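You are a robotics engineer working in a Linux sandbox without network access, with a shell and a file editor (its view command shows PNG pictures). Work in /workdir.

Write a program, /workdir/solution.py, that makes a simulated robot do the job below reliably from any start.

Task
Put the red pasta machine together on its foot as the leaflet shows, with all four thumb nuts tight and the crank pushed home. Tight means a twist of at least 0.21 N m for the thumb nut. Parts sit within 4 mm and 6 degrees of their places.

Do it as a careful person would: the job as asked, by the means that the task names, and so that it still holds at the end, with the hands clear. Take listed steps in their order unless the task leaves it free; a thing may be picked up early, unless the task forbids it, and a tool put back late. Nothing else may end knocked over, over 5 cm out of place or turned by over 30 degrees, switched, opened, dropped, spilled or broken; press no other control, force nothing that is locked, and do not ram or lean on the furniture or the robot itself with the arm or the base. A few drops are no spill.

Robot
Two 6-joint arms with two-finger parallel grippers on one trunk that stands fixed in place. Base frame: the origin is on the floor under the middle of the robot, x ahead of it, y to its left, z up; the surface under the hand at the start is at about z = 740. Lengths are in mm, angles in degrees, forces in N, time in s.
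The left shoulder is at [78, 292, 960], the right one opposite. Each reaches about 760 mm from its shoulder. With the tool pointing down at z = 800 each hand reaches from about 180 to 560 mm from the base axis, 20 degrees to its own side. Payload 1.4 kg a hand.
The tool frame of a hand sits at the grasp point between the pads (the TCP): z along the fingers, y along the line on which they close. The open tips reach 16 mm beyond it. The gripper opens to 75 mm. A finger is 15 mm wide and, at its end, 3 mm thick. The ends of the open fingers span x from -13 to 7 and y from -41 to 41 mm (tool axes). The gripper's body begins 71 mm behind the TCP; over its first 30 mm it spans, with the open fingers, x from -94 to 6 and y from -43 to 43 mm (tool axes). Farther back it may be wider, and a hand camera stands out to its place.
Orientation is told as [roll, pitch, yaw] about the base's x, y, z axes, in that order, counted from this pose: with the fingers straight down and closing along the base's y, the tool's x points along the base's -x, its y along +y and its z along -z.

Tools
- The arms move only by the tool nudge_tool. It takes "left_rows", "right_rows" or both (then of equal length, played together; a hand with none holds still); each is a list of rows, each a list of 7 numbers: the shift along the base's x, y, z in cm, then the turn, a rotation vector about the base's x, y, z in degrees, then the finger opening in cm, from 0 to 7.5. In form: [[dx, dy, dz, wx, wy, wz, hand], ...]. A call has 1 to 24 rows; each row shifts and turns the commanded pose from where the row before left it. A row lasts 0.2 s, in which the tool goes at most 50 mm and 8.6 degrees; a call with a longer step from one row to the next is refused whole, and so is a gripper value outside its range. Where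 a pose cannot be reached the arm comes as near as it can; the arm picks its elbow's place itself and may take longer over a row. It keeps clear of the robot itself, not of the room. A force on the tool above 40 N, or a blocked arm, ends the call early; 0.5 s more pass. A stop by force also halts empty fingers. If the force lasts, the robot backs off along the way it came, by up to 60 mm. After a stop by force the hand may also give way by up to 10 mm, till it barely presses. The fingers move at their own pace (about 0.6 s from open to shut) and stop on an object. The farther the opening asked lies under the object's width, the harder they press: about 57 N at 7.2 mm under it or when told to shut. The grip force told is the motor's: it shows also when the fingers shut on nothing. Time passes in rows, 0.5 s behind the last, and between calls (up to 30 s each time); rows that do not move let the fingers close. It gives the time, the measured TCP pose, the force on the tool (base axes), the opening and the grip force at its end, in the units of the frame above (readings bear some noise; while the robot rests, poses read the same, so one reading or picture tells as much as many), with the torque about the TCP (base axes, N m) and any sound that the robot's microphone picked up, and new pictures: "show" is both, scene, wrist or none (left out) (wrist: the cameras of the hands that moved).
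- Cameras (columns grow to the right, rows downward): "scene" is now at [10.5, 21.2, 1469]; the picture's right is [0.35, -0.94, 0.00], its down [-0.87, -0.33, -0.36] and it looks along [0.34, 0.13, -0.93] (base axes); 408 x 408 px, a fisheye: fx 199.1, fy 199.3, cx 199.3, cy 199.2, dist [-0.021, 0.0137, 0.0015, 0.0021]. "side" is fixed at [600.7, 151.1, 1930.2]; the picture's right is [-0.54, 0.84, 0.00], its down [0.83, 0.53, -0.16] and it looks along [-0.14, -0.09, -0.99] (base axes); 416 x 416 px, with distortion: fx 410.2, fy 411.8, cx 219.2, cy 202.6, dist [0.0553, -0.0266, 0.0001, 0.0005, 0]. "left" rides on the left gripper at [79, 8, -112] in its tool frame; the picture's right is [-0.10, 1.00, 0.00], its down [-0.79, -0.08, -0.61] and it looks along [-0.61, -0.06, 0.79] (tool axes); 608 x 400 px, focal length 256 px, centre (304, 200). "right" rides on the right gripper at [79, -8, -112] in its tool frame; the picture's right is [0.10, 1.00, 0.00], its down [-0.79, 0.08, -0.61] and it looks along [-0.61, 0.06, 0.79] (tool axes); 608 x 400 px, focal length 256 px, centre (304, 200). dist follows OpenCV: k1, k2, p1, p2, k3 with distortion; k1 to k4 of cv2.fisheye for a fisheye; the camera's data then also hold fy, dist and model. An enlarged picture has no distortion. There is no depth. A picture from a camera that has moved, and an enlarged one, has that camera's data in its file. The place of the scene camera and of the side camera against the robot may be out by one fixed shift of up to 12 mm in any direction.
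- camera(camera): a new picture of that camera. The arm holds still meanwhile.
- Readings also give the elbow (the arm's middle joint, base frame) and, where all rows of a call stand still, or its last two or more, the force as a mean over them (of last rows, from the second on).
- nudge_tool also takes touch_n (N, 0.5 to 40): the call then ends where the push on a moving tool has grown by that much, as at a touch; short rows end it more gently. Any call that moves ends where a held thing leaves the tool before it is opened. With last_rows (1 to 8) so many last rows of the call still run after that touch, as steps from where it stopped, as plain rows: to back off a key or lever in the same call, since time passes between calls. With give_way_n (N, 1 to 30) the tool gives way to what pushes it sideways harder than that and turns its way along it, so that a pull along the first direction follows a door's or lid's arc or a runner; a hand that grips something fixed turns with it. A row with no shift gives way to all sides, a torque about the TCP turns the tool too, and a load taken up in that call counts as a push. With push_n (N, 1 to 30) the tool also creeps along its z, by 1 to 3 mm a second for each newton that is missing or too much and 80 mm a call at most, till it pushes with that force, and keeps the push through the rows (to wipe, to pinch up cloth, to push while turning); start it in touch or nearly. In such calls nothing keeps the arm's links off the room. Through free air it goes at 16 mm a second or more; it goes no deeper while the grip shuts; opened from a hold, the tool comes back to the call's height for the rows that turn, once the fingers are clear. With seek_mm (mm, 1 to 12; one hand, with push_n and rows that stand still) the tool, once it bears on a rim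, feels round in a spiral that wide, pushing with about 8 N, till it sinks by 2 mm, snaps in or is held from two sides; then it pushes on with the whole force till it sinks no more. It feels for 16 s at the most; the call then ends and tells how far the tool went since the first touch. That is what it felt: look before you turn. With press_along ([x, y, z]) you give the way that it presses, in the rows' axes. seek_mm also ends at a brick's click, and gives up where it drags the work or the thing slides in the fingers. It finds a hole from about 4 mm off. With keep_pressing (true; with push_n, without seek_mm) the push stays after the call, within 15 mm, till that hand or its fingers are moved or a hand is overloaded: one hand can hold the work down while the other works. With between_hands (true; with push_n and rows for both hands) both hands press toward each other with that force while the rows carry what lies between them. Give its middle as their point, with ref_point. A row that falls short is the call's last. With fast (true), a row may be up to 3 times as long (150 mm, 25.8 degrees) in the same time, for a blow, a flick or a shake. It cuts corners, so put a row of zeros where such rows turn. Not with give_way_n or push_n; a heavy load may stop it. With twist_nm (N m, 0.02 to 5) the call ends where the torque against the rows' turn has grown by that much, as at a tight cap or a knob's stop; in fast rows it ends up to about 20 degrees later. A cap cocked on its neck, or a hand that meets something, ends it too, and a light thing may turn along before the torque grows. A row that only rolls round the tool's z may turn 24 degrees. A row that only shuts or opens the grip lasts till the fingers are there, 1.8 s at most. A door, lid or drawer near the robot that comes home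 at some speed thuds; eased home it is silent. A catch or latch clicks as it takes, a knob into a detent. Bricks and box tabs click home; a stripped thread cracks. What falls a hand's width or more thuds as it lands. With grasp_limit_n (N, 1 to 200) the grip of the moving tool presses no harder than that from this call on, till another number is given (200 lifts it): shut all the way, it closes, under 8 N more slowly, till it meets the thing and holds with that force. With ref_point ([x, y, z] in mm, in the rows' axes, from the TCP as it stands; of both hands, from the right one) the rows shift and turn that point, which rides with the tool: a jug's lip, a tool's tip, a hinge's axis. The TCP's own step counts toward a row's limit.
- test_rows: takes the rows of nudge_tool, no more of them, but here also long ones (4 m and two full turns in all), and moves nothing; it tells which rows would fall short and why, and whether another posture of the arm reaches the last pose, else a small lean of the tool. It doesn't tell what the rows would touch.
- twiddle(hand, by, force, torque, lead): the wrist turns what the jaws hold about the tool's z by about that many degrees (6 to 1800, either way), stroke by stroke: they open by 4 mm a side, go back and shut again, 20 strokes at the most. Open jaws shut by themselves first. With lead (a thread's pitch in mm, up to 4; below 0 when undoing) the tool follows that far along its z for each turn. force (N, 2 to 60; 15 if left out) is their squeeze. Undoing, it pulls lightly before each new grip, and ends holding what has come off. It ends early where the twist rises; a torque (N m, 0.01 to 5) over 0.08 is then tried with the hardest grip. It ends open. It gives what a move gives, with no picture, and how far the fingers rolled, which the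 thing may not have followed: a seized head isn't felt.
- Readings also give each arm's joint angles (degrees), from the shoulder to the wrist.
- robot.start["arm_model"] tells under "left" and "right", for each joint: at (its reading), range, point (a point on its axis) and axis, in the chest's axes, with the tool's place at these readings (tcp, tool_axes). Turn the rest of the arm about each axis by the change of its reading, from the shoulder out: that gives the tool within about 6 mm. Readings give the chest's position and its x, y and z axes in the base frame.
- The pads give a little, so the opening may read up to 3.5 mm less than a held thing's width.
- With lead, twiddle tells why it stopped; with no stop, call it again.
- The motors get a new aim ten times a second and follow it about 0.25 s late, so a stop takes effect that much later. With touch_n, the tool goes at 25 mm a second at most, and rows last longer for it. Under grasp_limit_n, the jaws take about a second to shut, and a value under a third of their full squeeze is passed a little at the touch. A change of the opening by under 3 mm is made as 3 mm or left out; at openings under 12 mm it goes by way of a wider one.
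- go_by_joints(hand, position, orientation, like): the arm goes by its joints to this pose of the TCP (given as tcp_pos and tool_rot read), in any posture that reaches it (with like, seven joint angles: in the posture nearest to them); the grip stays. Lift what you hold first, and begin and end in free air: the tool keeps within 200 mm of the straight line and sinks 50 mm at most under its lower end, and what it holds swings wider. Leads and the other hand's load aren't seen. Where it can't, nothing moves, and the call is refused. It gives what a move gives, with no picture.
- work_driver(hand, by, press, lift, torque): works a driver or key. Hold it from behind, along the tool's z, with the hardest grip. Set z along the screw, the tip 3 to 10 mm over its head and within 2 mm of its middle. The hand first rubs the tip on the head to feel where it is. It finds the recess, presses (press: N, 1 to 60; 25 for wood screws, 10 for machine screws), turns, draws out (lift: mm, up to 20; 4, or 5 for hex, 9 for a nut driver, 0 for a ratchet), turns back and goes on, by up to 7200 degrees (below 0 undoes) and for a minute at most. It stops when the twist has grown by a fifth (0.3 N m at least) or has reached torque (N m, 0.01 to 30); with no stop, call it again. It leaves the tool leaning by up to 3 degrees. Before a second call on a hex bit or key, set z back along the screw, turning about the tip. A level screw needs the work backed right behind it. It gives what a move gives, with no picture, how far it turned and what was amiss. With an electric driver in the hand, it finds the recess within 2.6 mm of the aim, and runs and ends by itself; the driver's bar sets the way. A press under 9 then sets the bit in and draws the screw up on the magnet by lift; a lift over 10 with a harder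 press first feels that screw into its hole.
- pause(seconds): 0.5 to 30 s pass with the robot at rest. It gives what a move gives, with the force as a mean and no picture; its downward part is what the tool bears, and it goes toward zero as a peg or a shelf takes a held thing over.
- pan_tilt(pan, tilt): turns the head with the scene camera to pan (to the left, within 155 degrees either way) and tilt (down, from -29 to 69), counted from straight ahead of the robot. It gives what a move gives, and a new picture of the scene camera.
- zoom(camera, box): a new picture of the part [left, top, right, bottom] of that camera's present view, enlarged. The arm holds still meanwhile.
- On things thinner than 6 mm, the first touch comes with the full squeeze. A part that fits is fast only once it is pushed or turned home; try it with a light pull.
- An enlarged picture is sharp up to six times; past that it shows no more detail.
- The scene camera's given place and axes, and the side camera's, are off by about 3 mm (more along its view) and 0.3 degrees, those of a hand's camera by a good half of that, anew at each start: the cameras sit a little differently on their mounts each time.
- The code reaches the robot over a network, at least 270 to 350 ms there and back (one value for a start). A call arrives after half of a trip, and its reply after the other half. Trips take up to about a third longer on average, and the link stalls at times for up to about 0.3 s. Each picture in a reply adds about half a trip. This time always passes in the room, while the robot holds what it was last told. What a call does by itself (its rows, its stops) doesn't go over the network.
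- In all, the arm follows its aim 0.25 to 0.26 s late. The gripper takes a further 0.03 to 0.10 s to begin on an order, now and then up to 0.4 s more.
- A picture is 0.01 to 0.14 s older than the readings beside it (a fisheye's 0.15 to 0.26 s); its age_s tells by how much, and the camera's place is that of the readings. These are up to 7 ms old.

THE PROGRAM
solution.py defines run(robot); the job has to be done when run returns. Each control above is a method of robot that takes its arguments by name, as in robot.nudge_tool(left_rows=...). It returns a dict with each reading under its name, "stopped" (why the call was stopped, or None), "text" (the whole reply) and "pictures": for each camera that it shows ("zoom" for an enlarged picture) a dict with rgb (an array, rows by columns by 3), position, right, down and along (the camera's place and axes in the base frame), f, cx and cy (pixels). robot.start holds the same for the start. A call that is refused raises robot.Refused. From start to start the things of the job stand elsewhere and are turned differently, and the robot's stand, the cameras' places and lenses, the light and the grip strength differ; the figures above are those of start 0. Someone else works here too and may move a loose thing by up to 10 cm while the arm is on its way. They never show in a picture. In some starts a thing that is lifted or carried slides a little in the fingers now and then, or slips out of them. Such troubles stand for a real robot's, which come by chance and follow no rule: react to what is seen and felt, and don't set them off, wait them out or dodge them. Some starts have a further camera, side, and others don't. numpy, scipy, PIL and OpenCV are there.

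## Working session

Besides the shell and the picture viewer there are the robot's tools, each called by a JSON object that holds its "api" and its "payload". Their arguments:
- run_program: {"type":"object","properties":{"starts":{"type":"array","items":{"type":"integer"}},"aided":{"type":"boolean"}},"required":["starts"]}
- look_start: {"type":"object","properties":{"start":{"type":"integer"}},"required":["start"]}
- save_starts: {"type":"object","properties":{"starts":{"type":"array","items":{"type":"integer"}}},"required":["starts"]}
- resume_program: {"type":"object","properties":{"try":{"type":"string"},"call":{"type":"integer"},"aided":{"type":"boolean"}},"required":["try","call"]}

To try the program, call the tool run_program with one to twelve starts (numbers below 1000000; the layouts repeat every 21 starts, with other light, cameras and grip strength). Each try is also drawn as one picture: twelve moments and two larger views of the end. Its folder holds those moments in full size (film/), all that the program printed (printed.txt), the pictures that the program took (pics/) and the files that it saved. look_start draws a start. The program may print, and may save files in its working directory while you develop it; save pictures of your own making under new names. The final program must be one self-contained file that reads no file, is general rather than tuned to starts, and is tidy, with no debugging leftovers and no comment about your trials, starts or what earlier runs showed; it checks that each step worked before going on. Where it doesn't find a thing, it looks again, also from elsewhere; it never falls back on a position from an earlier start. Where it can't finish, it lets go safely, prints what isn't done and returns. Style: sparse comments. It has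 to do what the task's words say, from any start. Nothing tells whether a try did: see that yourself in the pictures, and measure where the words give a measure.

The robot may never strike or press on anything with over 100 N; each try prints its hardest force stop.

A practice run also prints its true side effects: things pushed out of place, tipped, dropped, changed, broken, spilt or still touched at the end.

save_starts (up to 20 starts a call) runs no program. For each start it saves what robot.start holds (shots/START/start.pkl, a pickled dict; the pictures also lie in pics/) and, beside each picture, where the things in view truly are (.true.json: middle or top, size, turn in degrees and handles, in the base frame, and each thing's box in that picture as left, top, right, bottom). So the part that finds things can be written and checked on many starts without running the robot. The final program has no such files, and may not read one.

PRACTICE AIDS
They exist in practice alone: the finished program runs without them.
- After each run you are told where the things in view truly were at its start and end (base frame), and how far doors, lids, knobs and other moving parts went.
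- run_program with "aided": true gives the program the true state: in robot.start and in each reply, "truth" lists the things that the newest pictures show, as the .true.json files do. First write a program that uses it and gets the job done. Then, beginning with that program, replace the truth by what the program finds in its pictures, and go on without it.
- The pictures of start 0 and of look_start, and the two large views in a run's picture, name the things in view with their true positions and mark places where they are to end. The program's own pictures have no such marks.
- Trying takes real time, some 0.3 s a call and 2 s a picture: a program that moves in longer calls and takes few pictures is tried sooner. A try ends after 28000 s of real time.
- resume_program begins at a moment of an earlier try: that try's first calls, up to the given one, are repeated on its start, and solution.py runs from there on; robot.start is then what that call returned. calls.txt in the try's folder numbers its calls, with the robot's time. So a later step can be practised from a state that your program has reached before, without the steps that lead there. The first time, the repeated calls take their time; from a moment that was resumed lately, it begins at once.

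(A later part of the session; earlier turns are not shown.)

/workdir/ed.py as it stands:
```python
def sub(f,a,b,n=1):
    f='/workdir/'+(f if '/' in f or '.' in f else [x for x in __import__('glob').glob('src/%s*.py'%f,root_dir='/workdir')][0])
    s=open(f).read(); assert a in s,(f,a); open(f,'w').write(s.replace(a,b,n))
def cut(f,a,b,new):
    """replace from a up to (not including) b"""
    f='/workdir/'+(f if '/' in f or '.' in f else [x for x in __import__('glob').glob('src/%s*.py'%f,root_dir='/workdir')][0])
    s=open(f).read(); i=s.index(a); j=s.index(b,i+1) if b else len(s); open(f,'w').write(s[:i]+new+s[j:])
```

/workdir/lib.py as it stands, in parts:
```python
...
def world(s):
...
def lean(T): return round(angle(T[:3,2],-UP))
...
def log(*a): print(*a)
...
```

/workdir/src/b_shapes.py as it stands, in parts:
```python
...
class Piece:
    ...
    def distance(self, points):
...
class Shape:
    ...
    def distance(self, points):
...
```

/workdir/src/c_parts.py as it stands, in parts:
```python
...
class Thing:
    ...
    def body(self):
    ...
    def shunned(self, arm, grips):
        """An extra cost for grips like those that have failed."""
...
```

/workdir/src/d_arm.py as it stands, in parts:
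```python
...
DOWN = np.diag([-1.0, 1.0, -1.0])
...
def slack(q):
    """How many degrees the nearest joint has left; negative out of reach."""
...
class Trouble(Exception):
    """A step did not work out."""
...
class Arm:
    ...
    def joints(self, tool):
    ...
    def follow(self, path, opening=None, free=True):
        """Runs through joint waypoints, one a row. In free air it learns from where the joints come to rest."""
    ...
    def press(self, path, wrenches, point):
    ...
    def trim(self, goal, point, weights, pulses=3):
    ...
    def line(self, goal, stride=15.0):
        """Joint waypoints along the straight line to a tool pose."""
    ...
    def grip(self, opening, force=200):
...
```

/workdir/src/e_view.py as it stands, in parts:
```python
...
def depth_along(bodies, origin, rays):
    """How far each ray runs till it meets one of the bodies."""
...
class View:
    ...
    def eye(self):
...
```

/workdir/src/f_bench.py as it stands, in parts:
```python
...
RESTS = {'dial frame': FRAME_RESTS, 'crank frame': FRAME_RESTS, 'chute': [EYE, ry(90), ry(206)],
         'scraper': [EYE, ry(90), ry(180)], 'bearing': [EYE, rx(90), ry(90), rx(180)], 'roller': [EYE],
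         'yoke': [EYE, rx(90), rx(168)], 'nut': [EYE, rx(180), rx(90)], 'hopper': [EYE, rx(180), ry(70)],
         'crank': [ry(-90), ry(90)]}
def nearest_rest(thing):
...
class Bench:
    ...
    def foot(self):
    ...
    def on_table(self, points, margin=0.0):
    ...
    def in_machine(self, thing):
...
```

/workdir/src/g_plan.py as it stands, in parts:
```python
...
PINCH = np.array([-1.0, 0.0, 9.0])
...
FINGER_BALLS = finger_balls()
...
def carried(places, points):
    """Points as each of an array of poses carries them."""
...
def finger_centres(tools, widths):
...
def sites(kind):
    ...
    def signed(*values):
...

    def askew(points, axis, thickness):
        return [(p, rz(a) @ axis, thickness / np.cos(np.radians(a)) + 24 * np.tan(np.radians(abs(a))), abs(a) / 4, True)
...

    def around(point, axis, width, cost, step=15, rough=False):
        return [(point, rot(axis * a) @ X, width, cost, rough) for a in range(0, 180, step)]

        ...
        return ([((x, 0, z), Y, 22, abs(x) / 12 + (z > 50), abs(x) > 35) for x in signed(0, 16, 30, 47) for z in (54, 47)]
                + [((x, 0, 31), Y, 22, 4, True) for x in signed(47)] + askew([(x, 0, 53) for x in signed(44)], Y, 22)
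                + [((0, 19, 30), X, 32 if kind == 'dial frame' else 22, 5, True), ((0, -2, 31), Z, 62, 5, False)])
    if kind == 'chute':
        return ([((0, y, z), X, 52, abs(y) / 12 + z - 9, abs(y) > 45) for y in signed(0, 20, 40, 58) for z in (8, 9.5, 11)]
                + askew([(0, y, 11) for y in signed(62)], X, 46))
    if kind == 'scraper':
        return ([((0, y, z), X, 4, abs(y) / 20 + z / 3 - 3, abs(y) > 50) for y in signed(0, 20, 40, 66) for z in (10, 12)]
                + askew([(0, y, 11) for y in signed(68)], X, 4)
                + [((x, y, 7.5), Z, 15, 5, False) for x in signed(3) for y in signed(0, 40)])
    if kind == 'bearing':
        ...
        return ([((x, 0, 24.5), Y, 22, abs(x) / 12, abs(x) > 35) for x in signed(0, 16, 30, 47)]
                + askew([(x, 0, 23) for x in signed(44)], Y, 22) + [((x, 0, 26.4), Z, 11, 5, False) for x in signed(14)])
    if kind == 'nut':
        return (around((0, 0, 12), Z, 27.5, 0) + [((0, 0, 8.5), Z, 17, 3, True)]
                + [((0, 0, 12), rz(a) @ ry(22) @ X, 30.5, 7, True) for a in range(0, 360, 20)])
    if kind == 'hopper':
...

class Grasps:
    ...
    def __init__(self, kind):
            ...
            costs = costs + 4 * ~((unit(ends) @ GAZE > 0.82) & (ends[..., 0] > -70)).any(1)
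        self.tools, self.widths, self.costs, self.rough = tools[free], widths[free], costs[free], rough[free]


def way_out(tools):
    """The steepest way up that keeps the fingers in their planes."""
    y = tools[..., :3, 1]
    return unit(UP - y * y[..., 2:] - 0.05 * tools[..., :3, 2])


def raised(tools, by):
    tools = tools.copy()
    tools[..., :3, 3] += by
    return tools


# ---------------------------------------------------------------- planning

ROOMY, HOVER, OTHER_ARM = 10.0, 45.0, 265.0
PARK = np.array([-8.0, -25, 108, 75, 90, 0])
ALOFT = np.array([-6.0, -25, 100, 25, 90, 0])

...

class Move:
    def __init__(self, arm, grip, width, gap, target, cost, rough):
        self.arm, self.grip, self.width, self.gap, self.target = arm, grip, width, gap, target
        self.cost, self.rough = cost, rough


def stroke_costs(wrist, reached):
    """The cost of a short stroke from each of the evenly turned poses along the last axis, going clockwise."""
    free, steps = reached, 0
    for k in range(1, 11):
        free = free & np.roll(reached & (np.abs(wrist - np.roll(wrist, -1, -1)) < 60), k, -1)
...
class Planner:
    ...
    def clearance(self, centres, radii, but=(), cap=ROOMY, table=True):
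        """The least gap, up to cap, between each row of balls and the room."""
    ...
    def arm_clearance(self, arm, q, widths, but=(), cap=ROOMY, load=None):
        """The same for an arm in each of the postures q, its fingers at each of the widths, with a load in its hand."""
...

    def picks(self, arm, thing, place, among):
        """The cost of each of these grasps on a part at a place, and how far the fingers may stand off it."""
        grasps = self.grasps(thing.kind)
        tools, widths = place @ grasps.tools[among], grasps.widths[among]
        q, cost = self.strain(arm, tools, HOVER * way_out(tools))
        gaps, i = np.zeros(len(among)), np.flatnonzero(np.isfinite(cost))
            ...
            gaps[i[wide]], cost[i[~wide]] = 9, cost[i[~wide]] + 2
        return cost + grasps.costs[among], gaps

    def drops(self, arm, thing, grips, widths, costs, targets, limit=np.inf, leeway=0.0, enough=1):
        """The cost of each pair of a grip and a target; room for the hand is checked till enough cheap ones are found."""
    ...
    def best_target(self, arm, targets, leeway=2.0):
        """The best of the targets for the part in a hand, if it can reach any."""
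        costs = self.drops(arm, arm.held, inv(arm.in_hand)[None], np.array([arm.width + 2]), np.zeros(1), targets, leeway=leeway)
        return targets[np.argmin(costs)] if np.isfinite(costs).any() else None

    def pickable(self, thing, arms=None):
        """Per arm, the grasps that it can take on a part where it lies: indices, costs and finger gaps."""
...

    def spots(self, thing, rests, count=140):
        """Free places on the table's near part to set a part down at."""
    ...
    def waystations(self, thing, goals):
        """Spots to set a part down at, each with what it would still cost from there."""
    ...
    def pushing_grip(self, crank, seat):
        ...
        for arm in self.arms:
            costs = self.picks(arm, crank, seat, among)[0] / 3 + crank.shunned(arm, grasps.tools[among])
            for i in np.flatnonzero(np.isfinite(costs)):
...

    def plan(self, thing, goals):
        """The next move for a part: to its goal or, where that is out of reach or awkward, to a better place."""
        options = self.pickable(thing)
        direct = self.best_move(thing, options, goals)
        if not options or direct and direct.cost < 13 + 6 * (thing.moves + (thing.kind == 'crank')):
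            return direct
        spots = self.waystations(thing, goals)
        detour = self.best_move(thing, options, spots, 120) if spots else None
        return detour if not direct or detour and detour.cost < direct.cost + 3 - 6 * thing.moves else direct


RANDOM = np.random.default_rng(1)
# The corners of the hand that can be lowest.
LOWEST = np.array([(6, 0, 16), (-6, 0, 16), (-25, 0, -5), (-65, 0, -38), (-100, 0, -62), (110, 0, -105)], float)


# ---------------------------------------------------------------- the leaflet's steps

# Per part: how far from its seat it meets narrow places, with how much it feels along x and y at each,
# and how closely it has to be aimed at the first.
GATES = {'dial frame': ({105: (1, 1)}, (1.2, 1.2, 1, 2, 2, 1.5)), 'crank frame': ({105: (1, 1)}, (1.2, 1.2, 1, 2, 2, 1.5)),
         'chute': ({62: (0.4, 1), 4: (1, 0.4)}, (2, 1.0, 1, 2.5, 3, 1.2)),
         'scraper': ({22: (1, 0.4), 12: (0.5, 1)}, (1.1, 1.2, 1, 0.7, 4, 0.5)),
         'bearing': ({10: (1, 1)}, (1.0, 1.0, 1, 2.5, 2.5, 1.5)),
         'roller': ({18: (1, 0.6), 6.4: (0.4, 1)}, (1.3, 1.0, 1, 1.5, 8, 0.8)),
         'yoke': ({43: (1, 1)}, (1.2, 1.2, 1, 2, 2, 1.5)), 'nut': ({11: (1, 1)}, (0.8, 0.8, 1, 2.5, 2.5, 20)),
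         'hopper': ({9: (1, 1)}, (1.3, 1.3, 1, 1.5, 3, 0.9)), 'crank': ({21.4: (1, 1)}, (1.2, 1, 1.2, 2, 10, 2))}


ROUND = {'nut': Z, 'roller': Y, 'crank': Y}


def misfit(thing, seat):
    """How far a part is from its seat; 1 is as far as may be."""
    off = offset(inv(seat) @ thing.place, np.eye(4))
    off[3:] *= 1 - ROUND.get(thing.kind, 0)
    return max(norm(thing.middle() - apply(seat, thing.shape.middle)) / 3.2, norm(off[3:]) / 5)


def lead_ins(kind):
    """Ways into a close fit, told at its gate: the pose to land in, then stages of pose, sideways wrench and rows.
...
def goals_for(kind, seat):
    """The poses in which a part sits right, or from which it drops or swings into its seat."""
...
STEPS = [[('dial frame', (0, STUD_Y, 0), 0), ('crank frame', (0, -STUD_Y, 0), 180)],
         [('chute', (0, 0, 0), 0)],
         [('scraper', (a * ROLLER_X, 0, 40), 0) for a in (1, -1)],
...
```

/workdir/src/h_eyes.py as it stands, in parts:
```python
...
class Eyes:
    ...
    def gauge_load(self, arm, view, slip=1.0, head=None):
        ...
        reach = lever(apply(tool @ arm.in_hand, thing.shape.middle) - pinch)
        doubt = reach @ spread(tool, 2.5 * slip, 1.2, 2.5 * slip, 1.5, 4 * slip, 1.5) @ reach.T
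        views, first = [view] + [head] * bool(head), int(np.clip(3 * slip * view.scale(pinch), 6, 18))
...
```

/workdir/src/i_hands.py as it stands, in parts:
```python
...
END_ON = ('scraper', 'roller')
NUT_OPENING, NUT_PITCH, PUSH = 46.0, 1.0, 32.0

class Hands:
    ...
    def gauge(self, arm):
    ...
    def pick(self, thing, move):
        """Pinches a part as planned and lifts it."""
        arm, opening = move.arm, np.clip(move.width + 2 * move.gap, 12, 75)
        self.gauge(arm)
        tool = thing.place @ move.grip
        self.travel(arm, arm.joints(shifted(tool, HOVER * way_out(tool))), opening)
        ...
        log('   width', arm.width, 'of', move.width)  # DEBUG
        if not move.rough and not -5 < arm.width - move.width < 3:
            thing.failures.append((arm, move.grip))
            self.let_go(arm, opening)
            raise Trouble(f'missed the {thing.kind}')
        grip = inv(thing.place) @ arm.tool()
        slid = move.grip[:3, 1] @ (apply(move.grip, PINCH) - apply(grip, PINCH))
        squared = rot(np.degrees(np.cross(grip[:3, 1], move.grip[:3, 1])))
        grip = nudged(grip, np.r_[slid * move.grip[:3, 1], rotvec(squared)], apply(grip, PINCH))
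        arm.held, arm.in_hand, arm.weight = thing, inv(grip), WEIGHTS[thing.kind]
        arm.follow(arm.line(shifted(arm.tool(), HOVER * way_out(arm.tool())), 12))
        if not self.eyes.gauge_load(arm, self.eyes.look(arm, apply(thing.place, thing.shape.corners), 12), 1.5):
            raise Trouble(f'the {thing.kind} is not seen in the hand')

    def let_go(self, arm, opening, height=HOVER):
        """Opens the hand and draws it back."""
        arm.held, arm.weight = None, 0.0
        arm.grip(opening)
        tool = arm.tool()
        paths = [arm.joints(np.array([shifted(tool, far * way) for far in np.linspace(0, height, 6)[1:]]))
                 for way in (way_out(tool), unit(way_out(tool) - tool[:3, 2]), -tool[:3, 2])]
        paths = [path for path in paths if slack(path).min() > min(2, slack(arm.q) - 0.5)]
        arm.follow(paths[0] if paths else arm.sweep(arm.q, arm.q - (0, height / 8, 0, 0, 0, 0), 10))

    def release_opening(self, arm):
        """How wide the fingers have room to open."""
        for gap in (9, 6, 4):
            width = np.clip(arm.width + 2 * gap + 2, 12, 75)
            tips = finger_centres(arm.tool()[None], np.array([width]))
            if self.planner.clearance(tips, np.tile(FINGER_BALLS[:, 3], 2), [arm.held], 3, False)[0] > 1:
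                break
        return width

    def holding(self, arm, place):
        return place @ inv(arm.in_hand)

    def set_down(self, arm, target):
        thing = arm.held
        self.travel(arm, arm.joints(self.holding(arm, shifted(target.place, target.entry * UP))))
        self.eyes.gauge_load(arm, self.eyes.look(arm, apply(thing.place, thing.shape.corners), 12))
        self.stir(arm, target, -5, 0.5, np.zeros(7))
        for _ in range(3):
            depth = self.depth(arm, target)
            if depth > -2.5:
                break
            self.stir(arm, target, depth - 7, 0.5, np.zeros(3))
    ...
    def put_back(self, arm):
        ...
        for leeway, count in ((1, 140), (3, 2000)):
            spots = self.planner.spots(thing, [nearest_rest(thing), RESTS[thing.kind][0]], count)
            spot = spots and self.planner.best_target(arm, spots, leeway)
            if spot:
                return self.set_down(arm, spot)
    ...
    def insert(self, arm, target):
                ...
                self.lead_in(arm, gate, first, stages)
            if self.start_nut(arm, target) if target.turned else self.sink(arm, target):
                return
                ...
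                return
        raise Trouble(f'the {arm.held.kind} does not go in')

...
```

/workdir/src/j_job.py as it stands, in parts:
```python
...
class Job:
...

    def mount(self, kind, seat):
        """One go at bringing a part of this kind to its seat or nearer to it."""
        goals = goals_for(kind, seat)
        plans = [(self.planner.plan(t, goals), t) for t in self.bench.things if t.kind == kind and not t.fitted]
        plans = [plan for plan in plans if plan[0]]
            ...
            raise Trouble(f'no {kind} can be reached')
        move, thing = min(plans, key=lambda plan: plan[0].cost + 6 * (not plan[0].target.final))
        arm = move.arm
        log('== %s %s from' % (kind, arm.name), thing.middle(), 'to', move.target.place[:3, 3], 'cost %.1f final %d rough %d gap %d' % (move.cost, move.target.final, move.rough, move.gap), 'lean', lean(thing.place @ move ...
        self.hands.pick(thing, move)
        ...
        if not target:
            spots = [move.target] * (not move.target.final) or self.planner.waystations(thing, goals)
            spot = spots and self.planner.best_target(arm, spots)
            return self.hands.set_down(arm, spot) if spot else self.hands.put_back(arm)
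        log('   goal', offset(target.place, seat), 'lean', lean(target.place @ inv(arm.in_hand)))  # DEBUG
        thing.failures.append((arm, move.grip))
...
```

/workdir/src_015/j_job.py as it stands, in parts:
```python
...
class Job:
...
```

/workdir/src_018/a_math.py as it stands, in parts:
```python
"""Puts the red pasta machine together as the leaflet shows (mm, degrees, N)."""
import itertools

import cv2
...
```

View /workdir/v/a.png

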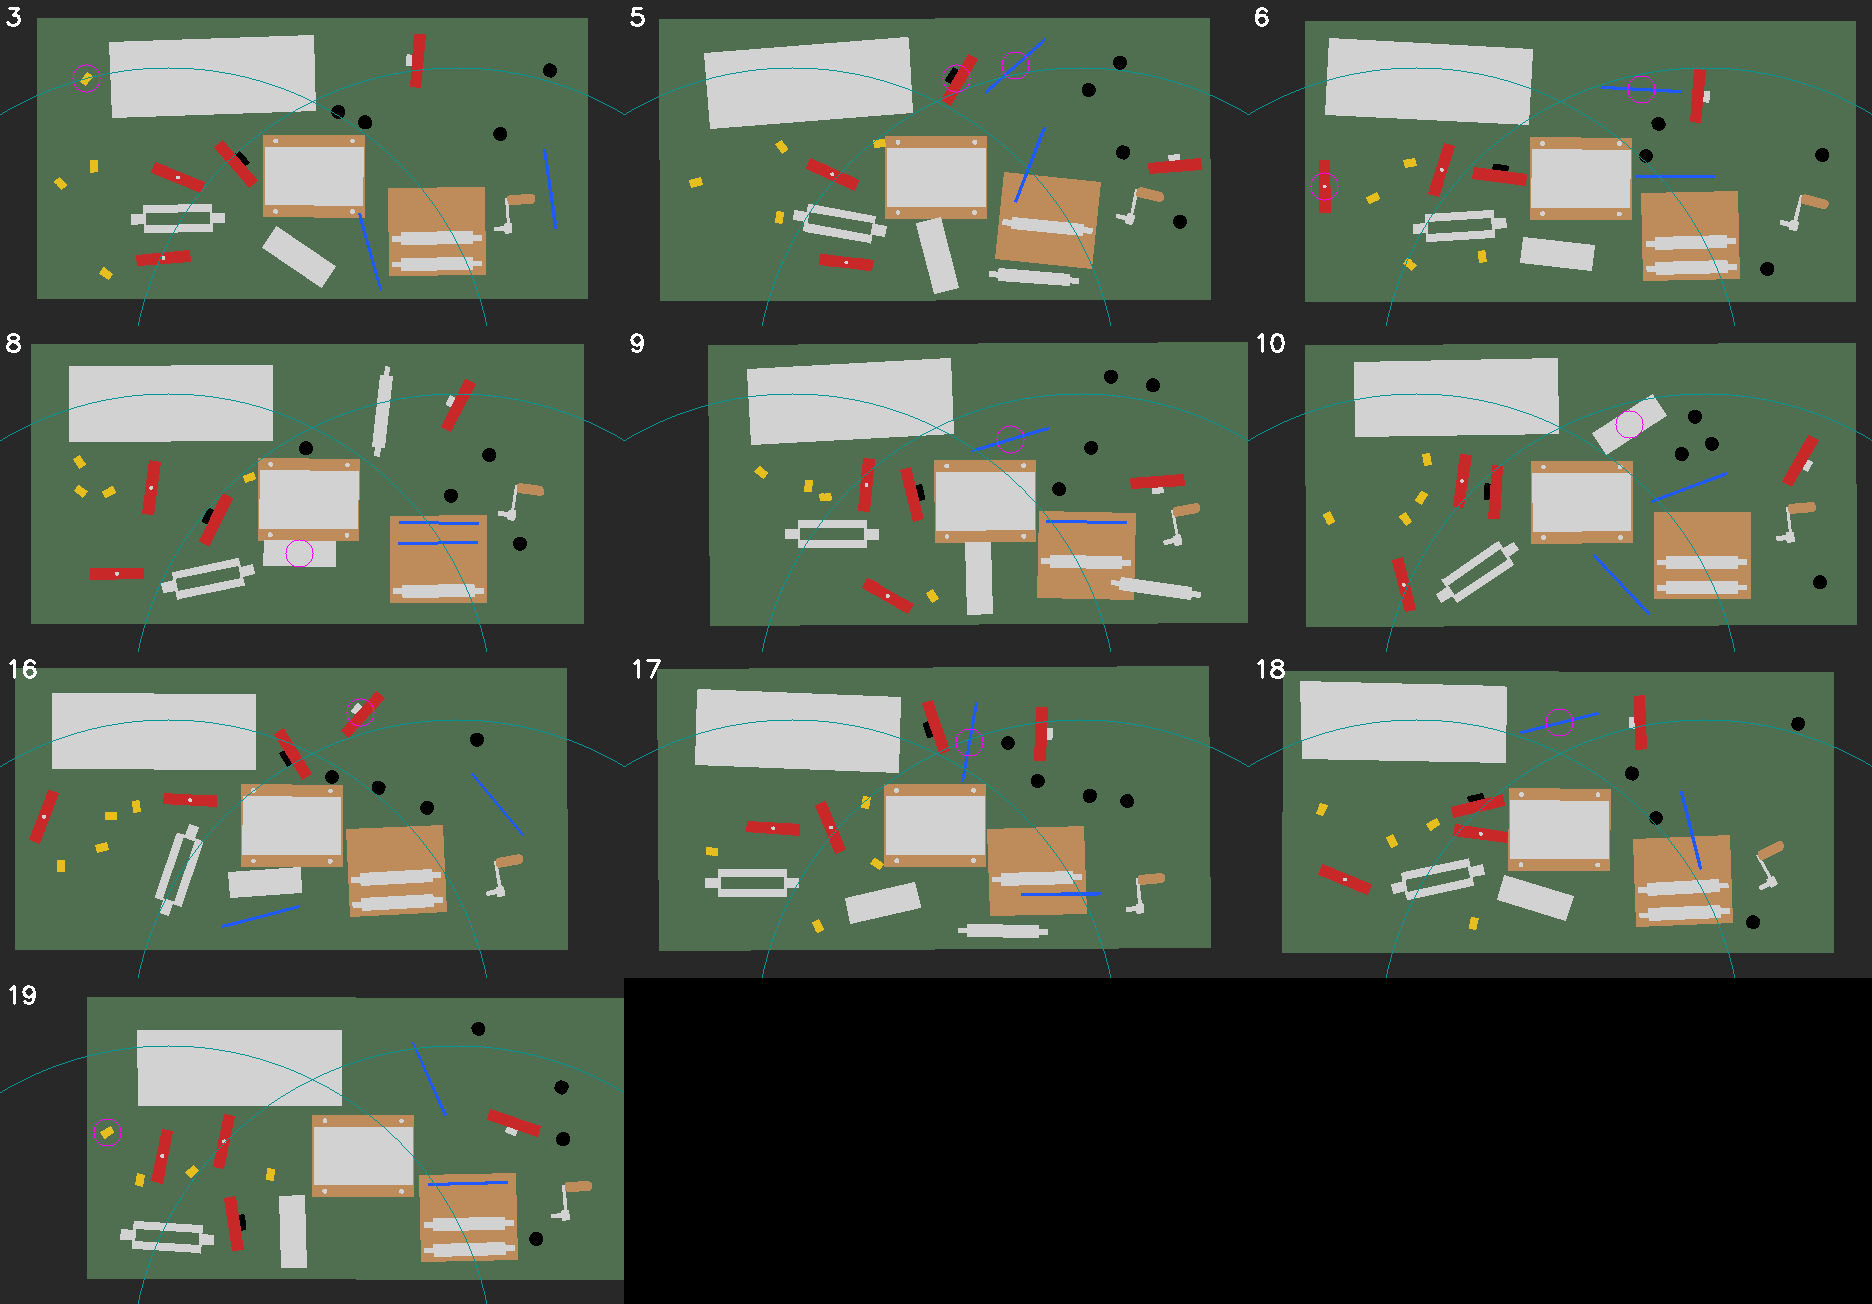

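```bash
cd /workdir && cat > e3.py <<'E'
from ed import *
cut('g_',"    def askew(points","    def around(","")
sub('g_'," + askew([(x, 0, 53) for x in signed(44)], Y, 22)\n                + [((0, 19","\n                + [((0, 19")
sub('g_','''        return ([((0, y, z), X, 52, abs(y) / 12 + z - 9, abs(y) > 45) for y in signed(0, 20, 40, 58) for z in (8, 9.5, 11)]
                + askew([(0, y, 11) for y in signed(62)], X, 46))''','''        return [((0, y, z), X, 52, abs(y) / 12 + z - 9, abs(y) > 45) for y in signed(0, 20, 40, 58) for z in (8, 9.5, 11)]''')
sub('g_',"                + askew([(0, y, 11) for y in signed(68)], X, 4)\n","")
sub('g_',"askew([(x, 0, 23) for x in signed(44)], Y, 22) + ","")
sub('g_','''        return (around((0, 0, 12), Z, 27.5, 0) + [((0, 0, 8.5), Z, 17, 3, True)]
                + [((0, 0, 12), rz(a) @ ry(22) @ X, 30.5, 7, True) for a in range(0, 360, 20)])''','''        return around((0, 0, 12), Z, 27.5, 0) + [((0, 0, 8.5), Z, 17, 3, True)]''')
sub('g_','''        self.tools, self.widths, self.costs, self.rough = tools[free], widths[free], costs[free], rough[free]
''','''        self.tools, self.widths, self.costs, self.rough = tools[free], widths[free], costs[free], rough[free]
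        self.grips, self.spans = self.tools, self.widths

    def slanted(self, shape, reached):
        """The same grips, taken at a slant: the part turns as the pads close on it."""
        angles = np.array([(a, b) for a in (0, -15, 15, -29, 29, -42, 42) for b in (0, -20, 20, -40, 40) if 0 < np.hypot(a, b) < 52])
        tools = self.tools[:, None] @ np.array([nudged(np.eye(4), (0, 0, 0, a, 0, b), PINCH) for a, b in angles])
        i, j = np.nonzero(reached(tools))
        tools, spans, caught = tools[i, j], np.full(len(i), np.inf), np.zeros((len(i), 2), bool)
        pads = np.tile((FINGER_BALLS[:, 2] < 10) & (FINGER_BALLS[:, 2] > -8), 2)
        for extra in np.arange(44, -8, -4):
            gaps = shape.distance(finger_centres(tools, (self.widths[i] + extra).clip(0))) - np.tile(FINGER_BALLS[:, 3], 2)
            spans = np.where((gaps.min(1) > -0.3) & ((extra == 44) | (spans == self.widths[i] + extra + 4)), self.widths[i] + extra, spans)
            caught |= (pads & (gaps < -0.5)).reshape(len(i), 2, -1).any(2)
        good = caught.all(1) & (spans < 68)
        other, i, j = copy.copy(self), i[good], j[good]
        other.tools, other.spans, other.grips, other.widths = tools[good], spans[good], self.tools[i], self.widths[i]
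        other.costs, other.rough = self.costs[i] + 2 + (norm(angles[j] * (1, 0.7), axis=1) / 13) ** 2, np.ones(len(i), bool)
        return other
''')
sub('a_',"import itertools\n","import copy\nimport itertools\n")
cut('g_',"class Move:","def stroke_costs",'''class Move:
    """A pinch, told in the part's frame, and where the part goes with it."""

    def __init__(self, arm, grasps, index, gap, target, cost):
        self.arm, self.gap, self.target, self.cost = arm, gap, target, cost
        self.tool, self.grip, self.rough = grasps.tools[index], grasps.grips[index], grasps.rough[index]
        self.width, self.span = grasps.widths[index], grasps.spans[index]


''')
sub('g_','''    def picks(self, arm, thing, place, among):
        """The cost of each of these grasps on a part at a place, and how far the fingers may stand off it."""
        grasps = self.grasps(thing.kind)
        tools, widths = place @ grasps.tools[among], grasps.widths[among]
''','''    def picks(self, arm, thing, place, grasps, among):
        """The cost of each of these grasps on a part at a place, and how far the fingers may stand off it."""
        tools, widths = place @ grasps.tools[among], grasps.spans[among]
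''')
sub('g_','''        return cost + grasps.costs[among], gaps
''','''        if len(i) and grasps.tools is not grasps.grips:
            swung = carried(tools[i] @ np.linalg.inv(grasps.grips[among[i]]), thing.shape.at[::len(thing.shape.at) // 40])
            cost[i] += 6 * (self.clearance(swung, 0, [thing], 3, False) < 2)
        return cost + grasps.costs[among], gaps
''')
cut('g_',"    def pickable(self","    def spots(self",'''    def pickable(self, thing, grasps, place):
        """Per arm, the grasps that it can take on a part at a place: indices, costs and finger gaps."""
        among, options = np.flatnonzero((place @ grasps.tools)[:, 2, 2] < -0.1), {}
        for arm in self.arms:
            cost, gaps = self.picks(arm, thing, place, grasps, among)
            cost += thing.shunned(arm, grasps.tools[among])
            i = np.argsort(cost)[:np.isfinite(cost).sum()]
            if len(i):
                options[arm] = among[i], cost[i], gaps[i]
        return options

    def best_move(self, thing, grasps, options, targets, most=2000):
        best = None
        for arm, (among, costs, gaps) in options.items():
            i = np.flatnonzero(~(grasps.rough[among] & targets[0].final))[:most]
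            if len(i):
                total = self.drops(arm, thing, grasps.grips[among[i]], grasps.widths[among[i]], costs[i], targets,
                                   best.cost if best else np.inf)
                g, t = np.unravel_index(np.argmin(total), total.shape)
                if np.isfinite(total[g, t]):
                    best = Move(arm, grasps, among[i[g]], gaps[i[g]], targets[t], total[g, t])
        return best

''')
sub('g_',"self.picks(arm, crank, seat, among)","self.picks(arm, crank, seat, grasps, among)")
cut('g_',"    def plan(self, thing","RANDOM = ",'''    def plan(self, thing, goals):
        """The next move for a part: to its goal or, where that is out of reach or awkward, to a better place."""
        grasps = self.grasps(thing.kind)
        options = self.pickable(thing, grasps, thing.place)
        direct = self.best_move(thing, grasps, options, goals)
        if direct and direct.cost < 13 + 6 * (thing.moves + (thing.kind == 'crank')):
            return direct
        moves, tiers = [direct], [(grasps, options)]
        if min((costs[0] for _, costs, _ in options.values()), default=np.inf) > 14 and thing.kind not in ROUND:
            grasps = grasps.slanted(thing.shape, lambda tools: self.within_reach(thing.place @ tools))
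            tiers.append((grasps, self.pickable(thing, grasps, thing.place)))
        spots = any(options for _, options in tiers) and self.waystations(thing, goals)
        moves += [self.best_move(thing, grasps, options, spots, 120) for grasps, options in tiers if spots]
        return min(filter(None, moves), key=lambda move: move.cost + move.target.final * (3 - 6 * thing.moves), default=None)

    def within_reach(self, tools):
        low = carried(tools.reshape(-1, 4, 4), LOWEST)[..., 2].min(1).reshape(tools.shape[:-2]) < TABLE_Z
        return ~low & np.any([np.isfinite(self.strain(arm, tools, HOVER * UP)[1]) for arm in self.arms], 0)

    def slides(self, thing):
        """The shifts over the table that a part has room for, each with how hard it would be to pinch there."""
        points, rated = apply(thing.place, thing.shape.at[::len(thing.shape.at) // 60]), []
        least = min(3, self.clearance(points[None], 0, [thing], 3, False)[0] - 0.5)
        for way in (rz(a) @ X for a in np.arange(0, 360, 22.5)):
            path = points + np.arange(5, 141, 5)[:, None, None] * way
            room = np.where(self.bench.on_table(path, 20).all(1), self.clearance(path, 0, [thing], 30, False), -np.inf)
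            for k in range(5, int(np.cumprod(room > least).sum()), 4):
                place = shifted(thing.place, 5 * (k + 1) * way)
                options = self.pickable(thing, self.grasps(thing.kind), place)
                far = norm(apply(place, thing.shape.middle)[:2] - (380, 0)) / 40
                cost = min((costs[0] for _, costs, _ in options.values()), default=30 + 2 * far)
                rated.append((cost + k / 10 + 20 / room[k].clip(2) + 6 / room[2:k].min().clip(1), 5 * (k + 1) * way))
        return sorted(rated, key=lambda r: r[0])

    def drag(self, thing):
        """How to slide a part under the shut fingers to a better place: arm, tool pose at the touch, and shift."""
        shape, place, middle = thing.shape, thing.place, thing.middle()
        half = (shape.high - shape.low) / 2 * (np.abs(place[2, :3]) < 0.7)
        sizes = [np.linspace(-h + 6, h - 6, 2 * int(min(h / 12, 2)) + 1) if h > 14 else [0] for h in half]
        best = (np.inf, None, None, None)
        for worth, shift in self.slides(thing)[:30]:
            if worth > best[0]:
                break
            way = unit(shift)
            tops = apply(place, shape.middle + np.array(list(itertools.product(*sizes)))) - 5 * way * (thing.kind == 'nut')
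            for top in tops:
                under = [depth_along([thing.body()], top + 100 * UP + a * way, -UP[None])[0] for a in (0, 1)]
                if not np.isfinite(under).all():
                    continue
                lead = (top - middle) @ way
                cost = worth + norm(np.cross(top - middle, way)[2]) / 6 + max(0, -lead) / 8 + 12 * max(0, under[1] - under[0])
                for arm in self.arms if cost < best[0] else ():
                    strain, tool = self.fingertip(arm, thing, top + (100 - under[0]) * UP, shift)
                    best = min(best, (cost + strain, arm, tool, shift), key=lambda b: b[0])
        return best

    def fingertip(self, arm, thing, point, shift):
        """The best way for an arm to hold its shut fingers on a point and on along a shift, and its cost."""
        heading = np.degrees(np.arctan2(point[1] - 300 * arm.side, point[0] - 60))
        turns = rz(heading) @ FINGERTIP_TURNS
        corners = np.einsum('nij,kj->nki', turns, [(x, y, 16) for x in (-6, 6) for y in (-2.8, 2.8)])
        weights = np.exp(-corners[..., 2:] + corners[..., 2:].min(1, keepdims=True))
        tools = np.tile(np.eye(4), (len(turns), 1, 1))
        tools[:, :3, :3], tools[:, :3, 3] = turns, point - np.sum(corners * weights, 1) / weights.sum(1)
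        cost = np.maximum(*[self.strain(arm, raised(tools, at), 25 * UP, 26, 2)[1] for at in (0 * shift, shift)])
        i = np.argsort(cost)[:min(np.isfinite(cost).sum(), 300)]
        room = np.full(len(i), 6.0)
        for at, but in [(share * shift, [thing]) for share in (0, 1, 0.5, 0.25, 0.75)] + [(8 * UP, [])]:
            if len(i):
                room = np.minimum(room, self.arm_clearance(arm, arm.joints(raised(tools[i], at)), [0], but, 6))
                i, room = i[room > 0.5], room[room > 0.5]
        cost = cost[i] + 8 / room
        return (cost.min(), tools[i[np.argmin(cost)]]) if len(i) else (np.inf, None)


FINGERTIP_TURNS = np.array([ry(-lean) @ rx(roll) @ rz(spin) @ DOWN for lean in [0, 12, 22, 31, *range(38, 66, 3)]
                            for roll in range(-36, 37, 12) for spin in range(-110, 111, 20)])
''')
# hands
sub('i_',"np.clip(move.width + 2 * move.gap, 12, 75)","np.clip(move.span + 2 * move.gap, 12, 75)")
sub('i_',"tool = thing.place @ move.grip","tool = thing.place @ move.tool",3)
sub('i_',"            thing.failures.append((arm, move.grip))\n            self.let_go","            thing.failures.append((arm, move.tool))\n            self.let_go")
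sub('i_',"if not move.rough and not -5 < arm.width - move.width < 3:","if not max(move.width - 5, 1) < arm.width < move.span + 3:")
cut('i_',"        grip = inv(thing.place) @ arm.tool()\n","    def let_go",'''        grip = inv(thing.place) @ arm.tool()
        slid = move.tool[:3, 1] @ (apply(move.tool, PINCH) - apply(grip, PINCH)) * move.tool[:3, 1]
        share = np.clip((arm.width - move.width) / (move.span - move.width + 1e-6), 0, 1)
        across = unit(share * move.tool[:3, 1] + (1 - share) * move.grip[:3, 1])
        squared = angle(grip[:3, 1], across) * unit(np.cross(grip[:3, 1], across))
        arm.held, arm.in_hand = thing, inv(nudged(grip, np.r_[slid, squared], apply(grip, PINCH)))
        arm.weight = WEIGHTS[thing.kind]
        arm.follow(arm.line(shifted(arm.tool(), HOVER * way_out(arm.tool())), 12))
        view = self.eyes.look(arm, apply(thing.place, thing.shape.corners), 12 + norm(squared) / 2)
        if not self.eyes.gauge_load(arm, view, 1.5 + norm(squared) / 25):
            raise Trouble(f'the {thing.kind} is not seen in the hand')

    def drag(self, thing, arm, tool, shift):
        """Slides a part over the table under the shut fingers."""
        touch, goal = inv(thing.place) @ tool, thing.place[:3, 3] + shift
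        self.gauge(arm)
        self.travel(arm, arm.joints(shifted(tool, 25 * UP)), 30)
        was = thing.place
        if not self.eyes.spot(arm, thing, 5):
            raise Lost(thing)
        moved = apply(thing.place, apply(touch, PINCH)) - apply(tool, PINCH)
        if thing.kind == 'nut':
            moved = thing.middle() - apply(was, thing.shape.middle)
        if norm(moved) > 25 or angle(thing.place[2, :3], was[2, :3]) > 20:
            raise Trouble(f'the {thing.kind} is not as it seemed')
        tool = shifted(tool, moved)
        above = shifted(tool, 6 * UP)
        arm.follow(arm.line(above, 8), 0)
        arm.trim(above, apply(above, PINCH), np.diag([0.5, 0.5, 0.3, 0.1, 0.1, 0.1]), 2)
        log('   above', offset(arm.tool(), above), 'lean', lean(tool), arm.q)  # DEBUG
        shares = np.r_[np.zeros(5), np.linspace(0, 1, int(norm(shift) / 6) + 2)]
        path = arm.joints(np.array([shifted(tool, share * shift - 2 * UP) for share in shares]))
        if slack(path).min() < -1:
            raise Trouble('out of reach')
        ramp = np.minimum(np.arange(len(path)) / 4, 1)
        wrenches = DRAG_FORCE * (np.outer(ramp, np.r_[-UP, 0, 0, 0]) + np.outer(shares > 0, np.r_[0.4 * unit(shift), 0, 0, 0]))
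        arm.press(path, wrenches, (0, 0, 16))
        log('   dragged', offset(arm.tool(), tool), 'of', shift, arm.force)  # DEBUG
        thing.place, thing.upset = shifted(thing.place, (arm.tool()[:3, 3] - tool[:3, 3]) * (1, 1, 0)), True
        arm.follow(arm.line(shifted(arm.tool(), 15 * UP), 8), free=False)
        arm.follow(arm.line(shifted(arm.tool(), 15 * UP), 8), 40)
        if not self.eyes.spot(arm, thing, 8):
            raise Lost(thing)

''')
sub('i_',"touch, goal = inv(thing.place) @ tool, thing.place[:3, 3] + shift","touch = inv(thing.place) @ tool")
sub('i_',"NUT_OPENING, NUT_PITCH, PUSH = 46.0, 1.0, 32.0","NUT_OPENING, NUT_PITCH, PUSH, DRAG_FORCE = 46.0, 1.0, 32.0, 4.5")
sub('h_',"spread(tool, 2.5 * slip, 1.2, 2.5 * slip, 1.5, 4 * slip, 1.5)","spread(tool, 2.5 * slip, 1.2, 2.5 * slip, 1.5 * slip, 4 * slip, 1.5 * slip)")
cut('i_',"            if self.start_nut(arm, target) if","        raise Trouble(f'the {arm.held.kind} does not go in')",'''            if target.turned:
                if self.start_nut(arm, target):
                    return
                continue
            if self.sink(arm, target) and arm.held.kind == 'chute':
                self.stir(arm, target, target.seat[2, 3] - target.place[2, 3] - 2, 1.8, np.linspace(0.8, 3, 20), (1, 0.3))
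            self.watch(arm, target, 22)
            off = offset(arm.held.place, target.place)
            log('   ended at', off)  # DEBUG
            if self.depth(arm, target) < 2.5 and norm(np.cross(off[:3], target.way)) < 4 and angle(arm.held.place[:3, 1], target.place[:3, 1]) < 4:
                return
''')
cut('j_',"        plans = [(self.planner.plan(t","        move, thing = min",'''        things = [t for t in self.bench.things if t.kind == kind and not t.fitted]
        plans = [plan for plan in ((self.planner.plan(t, goals), t) for t in things) if plan[0]]
        if not plans:
            return self.fetch(things, kind)
''')
sub('j_',"    def mount(self",'''    def fetch(self, things, kind):
        drags = [(*self.planner.drag(thing), thing) for thing in things if not self.bench.in_machine(thing)]
        cost, arm, tool, shift, thing = min(drags, key=lambda drag: drag[0], default=[None] * 5)
        if not arm:
            raise Trouble(f'no {kind} can be reached')
        log('== drag', kind, arm.name, thing.middle(), shift, 'cost %.1f' % cost)  # DEBUG
        self.hands.drag(thing, arm, tool, shift)

    def mount(self''')
cut('j_',"            spots = [move.target] * (not","        log('   goal'",'''            spot = not move.target.final and self.planner.best_target(arm, [move.target])
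            spot = spot or self.planner.best_target(arm, self.planner.waystations(thing, goals))
            return self.hands.set_down(arm, spot) if spot else self.hands.put_back(arm)
''')
sub('j_',"thing.failures.append((arm, move.grip))","thing.failures.append((arm, move.tool))")
sub('j_',"lean(thing.place @ move.grip)","lean(thing.place @ move.tool), 'slant', round(angle(move.tool[:3, 1], move.grip[:3, 1]))")
sub('g_','''        costs = self.drops(arm, arm.held, inv''','''        if not targets:
            return None
        costs = self.drops(arm, arm.held, inv''')
sub('i_','''            spots = self.planner.spots(thing, [nearest_rest(thing), RESTS[thing.kind][0]], count)
            spot = spots and self.planner.best_target(arm, spots, leeway)
''','''            spot = self.planner.best_target(arm, self.planner.spots(thing, [nearest_rest(thing), RESTS[thing.kind][0]], count), leeway)
''')
E
python e3.py; cat t_plan.py
```

```text
from lib import *
for s in [int(a) for a in sys.argv[1:]] or range(21):
    b,P=world(s);t0=time.time();out=[]
    for step in STEPS:
        for kind,at,yaw in step:
            if kind=='crank':continue
            goals=goals_for(kind,b.foot.place@pose(rz(yaw),at));tag='';th=None
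            for it in range(4):
                ms=[(P.plan(t,goals),t) for t in ([th] if th else b.things) if t.kind==kind and not t.fitted]
                ok=[m for m in ms if m[0]]
                if not ok: th=th or ms[0][1];tag+='!!%s'%th.middle()[:2].round();break
                m,th=min(ok,key=lambda m:m[0].cost)
                tag+='%s%s%d(%d>%d)'%(m.arm.name[0].upper(),'~' if m.rough else '',m.cost,lean(th.place@m.grip),lean(m.target.place@m.grip));th.place=m.target.place;th.moves+=1
                if m.target.final:break
            th.place=b.foot.place@pose(rz(yaw),at);th.fitted=True;out.append(kind[:2]+':'+tag)
    print(s,'%.0fs'%(time.time()-t0),' '.join(out),flush=True)
```

```bash
cd /workdir && export OMP_NUM_THREADS=1 OPENBLAS_NUM_THREADS=1 && cat > t_fetch.py <<'E'
from lib import *
def pc(P,t): return min([v[1][0] for v in P.pickable(t,P.grasps(t.kind),t.place).values()],default=np.inf)
for s in [int(a) for a in sys.argv[1:]] or range(21):
    b,P=world(s);out=[]
    for step in STEPS:
        for kind,at,yaw in step:
            goals=goals_for(kind,b.foot.place@pose(rz(yaw),at));t0=time.time()
            c,th=min(((pc(P,t),t) for t in b.things if t.kind==kind and not t.fitted),key=lambda r:r[0])
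            tag='%s(%d,%d) '%(kind,*th.middle()[:2])
            for it in range(4 if c>14 else 0):
                m=P.plan(th,goals)
                if not m:
                    cost,arm,tool,shift=P.drag(th)
                    if not arm: tag+='!!!';break
                    tag+='drag%s%d(lean %d j6 %d by %d,%d) '%(arm.name[0].upper(),cost,lean(tool),arm.joints(tool)[5],*shift[:2]);th.place=shifted(th.place,shift);continue
                sl=rotvec(inv(m.grip)@m.tool)
                tag+='%s%s%d(%d>%d%s) '%(m.arm.name[0].upper(),'' if m.target.final else '~',m.cost,lean(th.place@m.tool),lean(m.target.place@m.grip),' tilt %d spin %d span %d'%(sl[0],sl[2],m.span-m.width) if norm(sl)>1 else '');th.place=m.target.place;th.moves+=1
                if m.target.final:break
            if c>14: out.append(tag+'%.0fs'%(time.time()-t0))
            th.place=b.foot.place@pose(rz(yaw),at);th.fitted=True
    print(s,'\n   '.join(out),flush=True)
E
(timeout 560 python t_fetch.py 0 1 2 3 4 5 6 7 8 9 > s1.txt 2>&1 & timeout 560 python t_fetch.py 10 11 12 13 14 15 16 17 18 19 20 > s2.txt 2>&1; wait; cat s1.txt s2.txt)
```

```text
0 nut(637,73) !!!3s
1 
2 yoke(397,431) L~10(15>0 tilt -14 spin 0 span 4) R5(27>27) 4s
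   nut(775,-307) dragR9(lean 57 j6 -89 by -70,0) R11(45>45) 1s
3 bearing(715,469) L~17(36>18 tilt 29 spin 19 span 16) L3(9>9) 1s
   nut(646,-54) dragR8(lean 51 j6 3 by 0,-70) R6(36>36) 2s
   nut(733,-496) dragR8(lean 51 j6 89 by -50,0) R~8(45>45) L3(18>18) 2s
4 
5 dial frame(717,-43) R~22(49>36 tilt -29 spin 20 span 16) L4(18>18) 1s
   scraper(742,-165) R~23(36>18 tilt -29 spin 20 span 12) L3(27>27) 1s
   nut(749,-383) dragR7(lean 48 j6 89 by -46,-19) R~8(45>45) L3(18>18) 2s
6 scraper(693,-169) R~16(29>0 tilt -29 spin 0 span 8) R3(27>27) 2s
   yoke(491,490) L~10(15>0 tilt -14 spin 0 span 4) L5(18>18) 3s
7 scraper(649,-383) R~16(17>9 tilt 14 spin 0 span 4) L6(36>36) 2s
   scraper(648,-122) R~13(38>36 tilt -14 spin 0 span 4) L3(27>27) 2s
   nut(671,-42) dragR7(lean 40 j6 103 by 0,-30) R12(45>45) 2s
   nut(747,-37) dragR54(lean 62 j6 87 by -27,-11) dragR10(lean 62 j6 -52 by -26,-64) R~8(45>45) L3(18>18) 3s
8 chute(406,25) dragR3(lean 0 j6 -46 by -27,-11) L~11(0>0) L8(27>27) 5s
   nut(625,12) !!!3s
9 scraper(643,-154) R~18(15>0 tilt -14 spin 19 span 8) R3(9>9) 3s
   nut(774,-364) dragR9(lean 57 j6 89 by -64,-26) R11(45>45) 1s
   nut(756,-451) dragR8(lean 54 j6 89 by -49,49) R11(45>45) 1s
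10 chute(674,-144) dragR51(lean 33 j6 89 by 11,-27) dragR51(lean 31 j6 86 by -11,27) dragR51(lean 33 j6 89 by 11,-27) dragR51(lean 31 j6 86 by -11,27) 6s
11 yoke(599,531) L~11(31>27 tilt -14 spin 0 span 4) L4(18>18) 2s
   nut(747,-448) dragR8(lean 51 j6 89 by -50,0) R~8(45>45) L3(18>18) 2s
12 nut(714,18) !!!2s
13 
14 nut(769,-426) dragR9(lean 57 j6 89 by -64,26) R11(45>45) 1s
15 crank frame(742,-22) R~18(54>54 tilt 0 spin -20 span 8) R4(27>27) 1s
   yoke(463,510) L~10(15>0 tilt -14 spin 0 span 4) L5(18>18) 4s
   nut(729,-420) dragR7(lean 44 j6 -86 by -27,-11) R~8(45>45) L3(18>18) 2s
16 dial frame(664,43) L~15(41>36 tilt 14 spin -19 span 32) L4(18>18) 2s
   crank frame(753,-101) R~23(48>18 tilt 41 spin 20 span 28) R3(27>27) 1s
   yoke(536,558) L~10(18>9 tilt -14 spin 0 span 4) L4(18>18) 3s
   nut(619,-41) dragR13(lean 46 j6 21 by 0,-90) R~5(27>27) L2(9>9) 3s
17 dial frame(721,5) R~23(45>45 tilt 0 spin 40 span 20) L4(18>18) 1s
   scraper(692,-70) R~20(47>45 tilt -29 spin -20 span 16) L3(27>27) 1s
18 scraper(732,1) dragR55(lean 62 j6 87 by 0,-30) dragR52(lean 56 j6 87 by -21,-21) R~26(43>9 tilt -42 spin 0 span 12) R3(27>27) 6s
   nut(730,-496) dragR8(lean 51 j6 89 by -50,0) R~8(45>45) L2(18>18) 2s
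19 nut(774,-346) dragR9(lean 57 j6 89 by -64,-26) R11(45>45) 1s
20 
```

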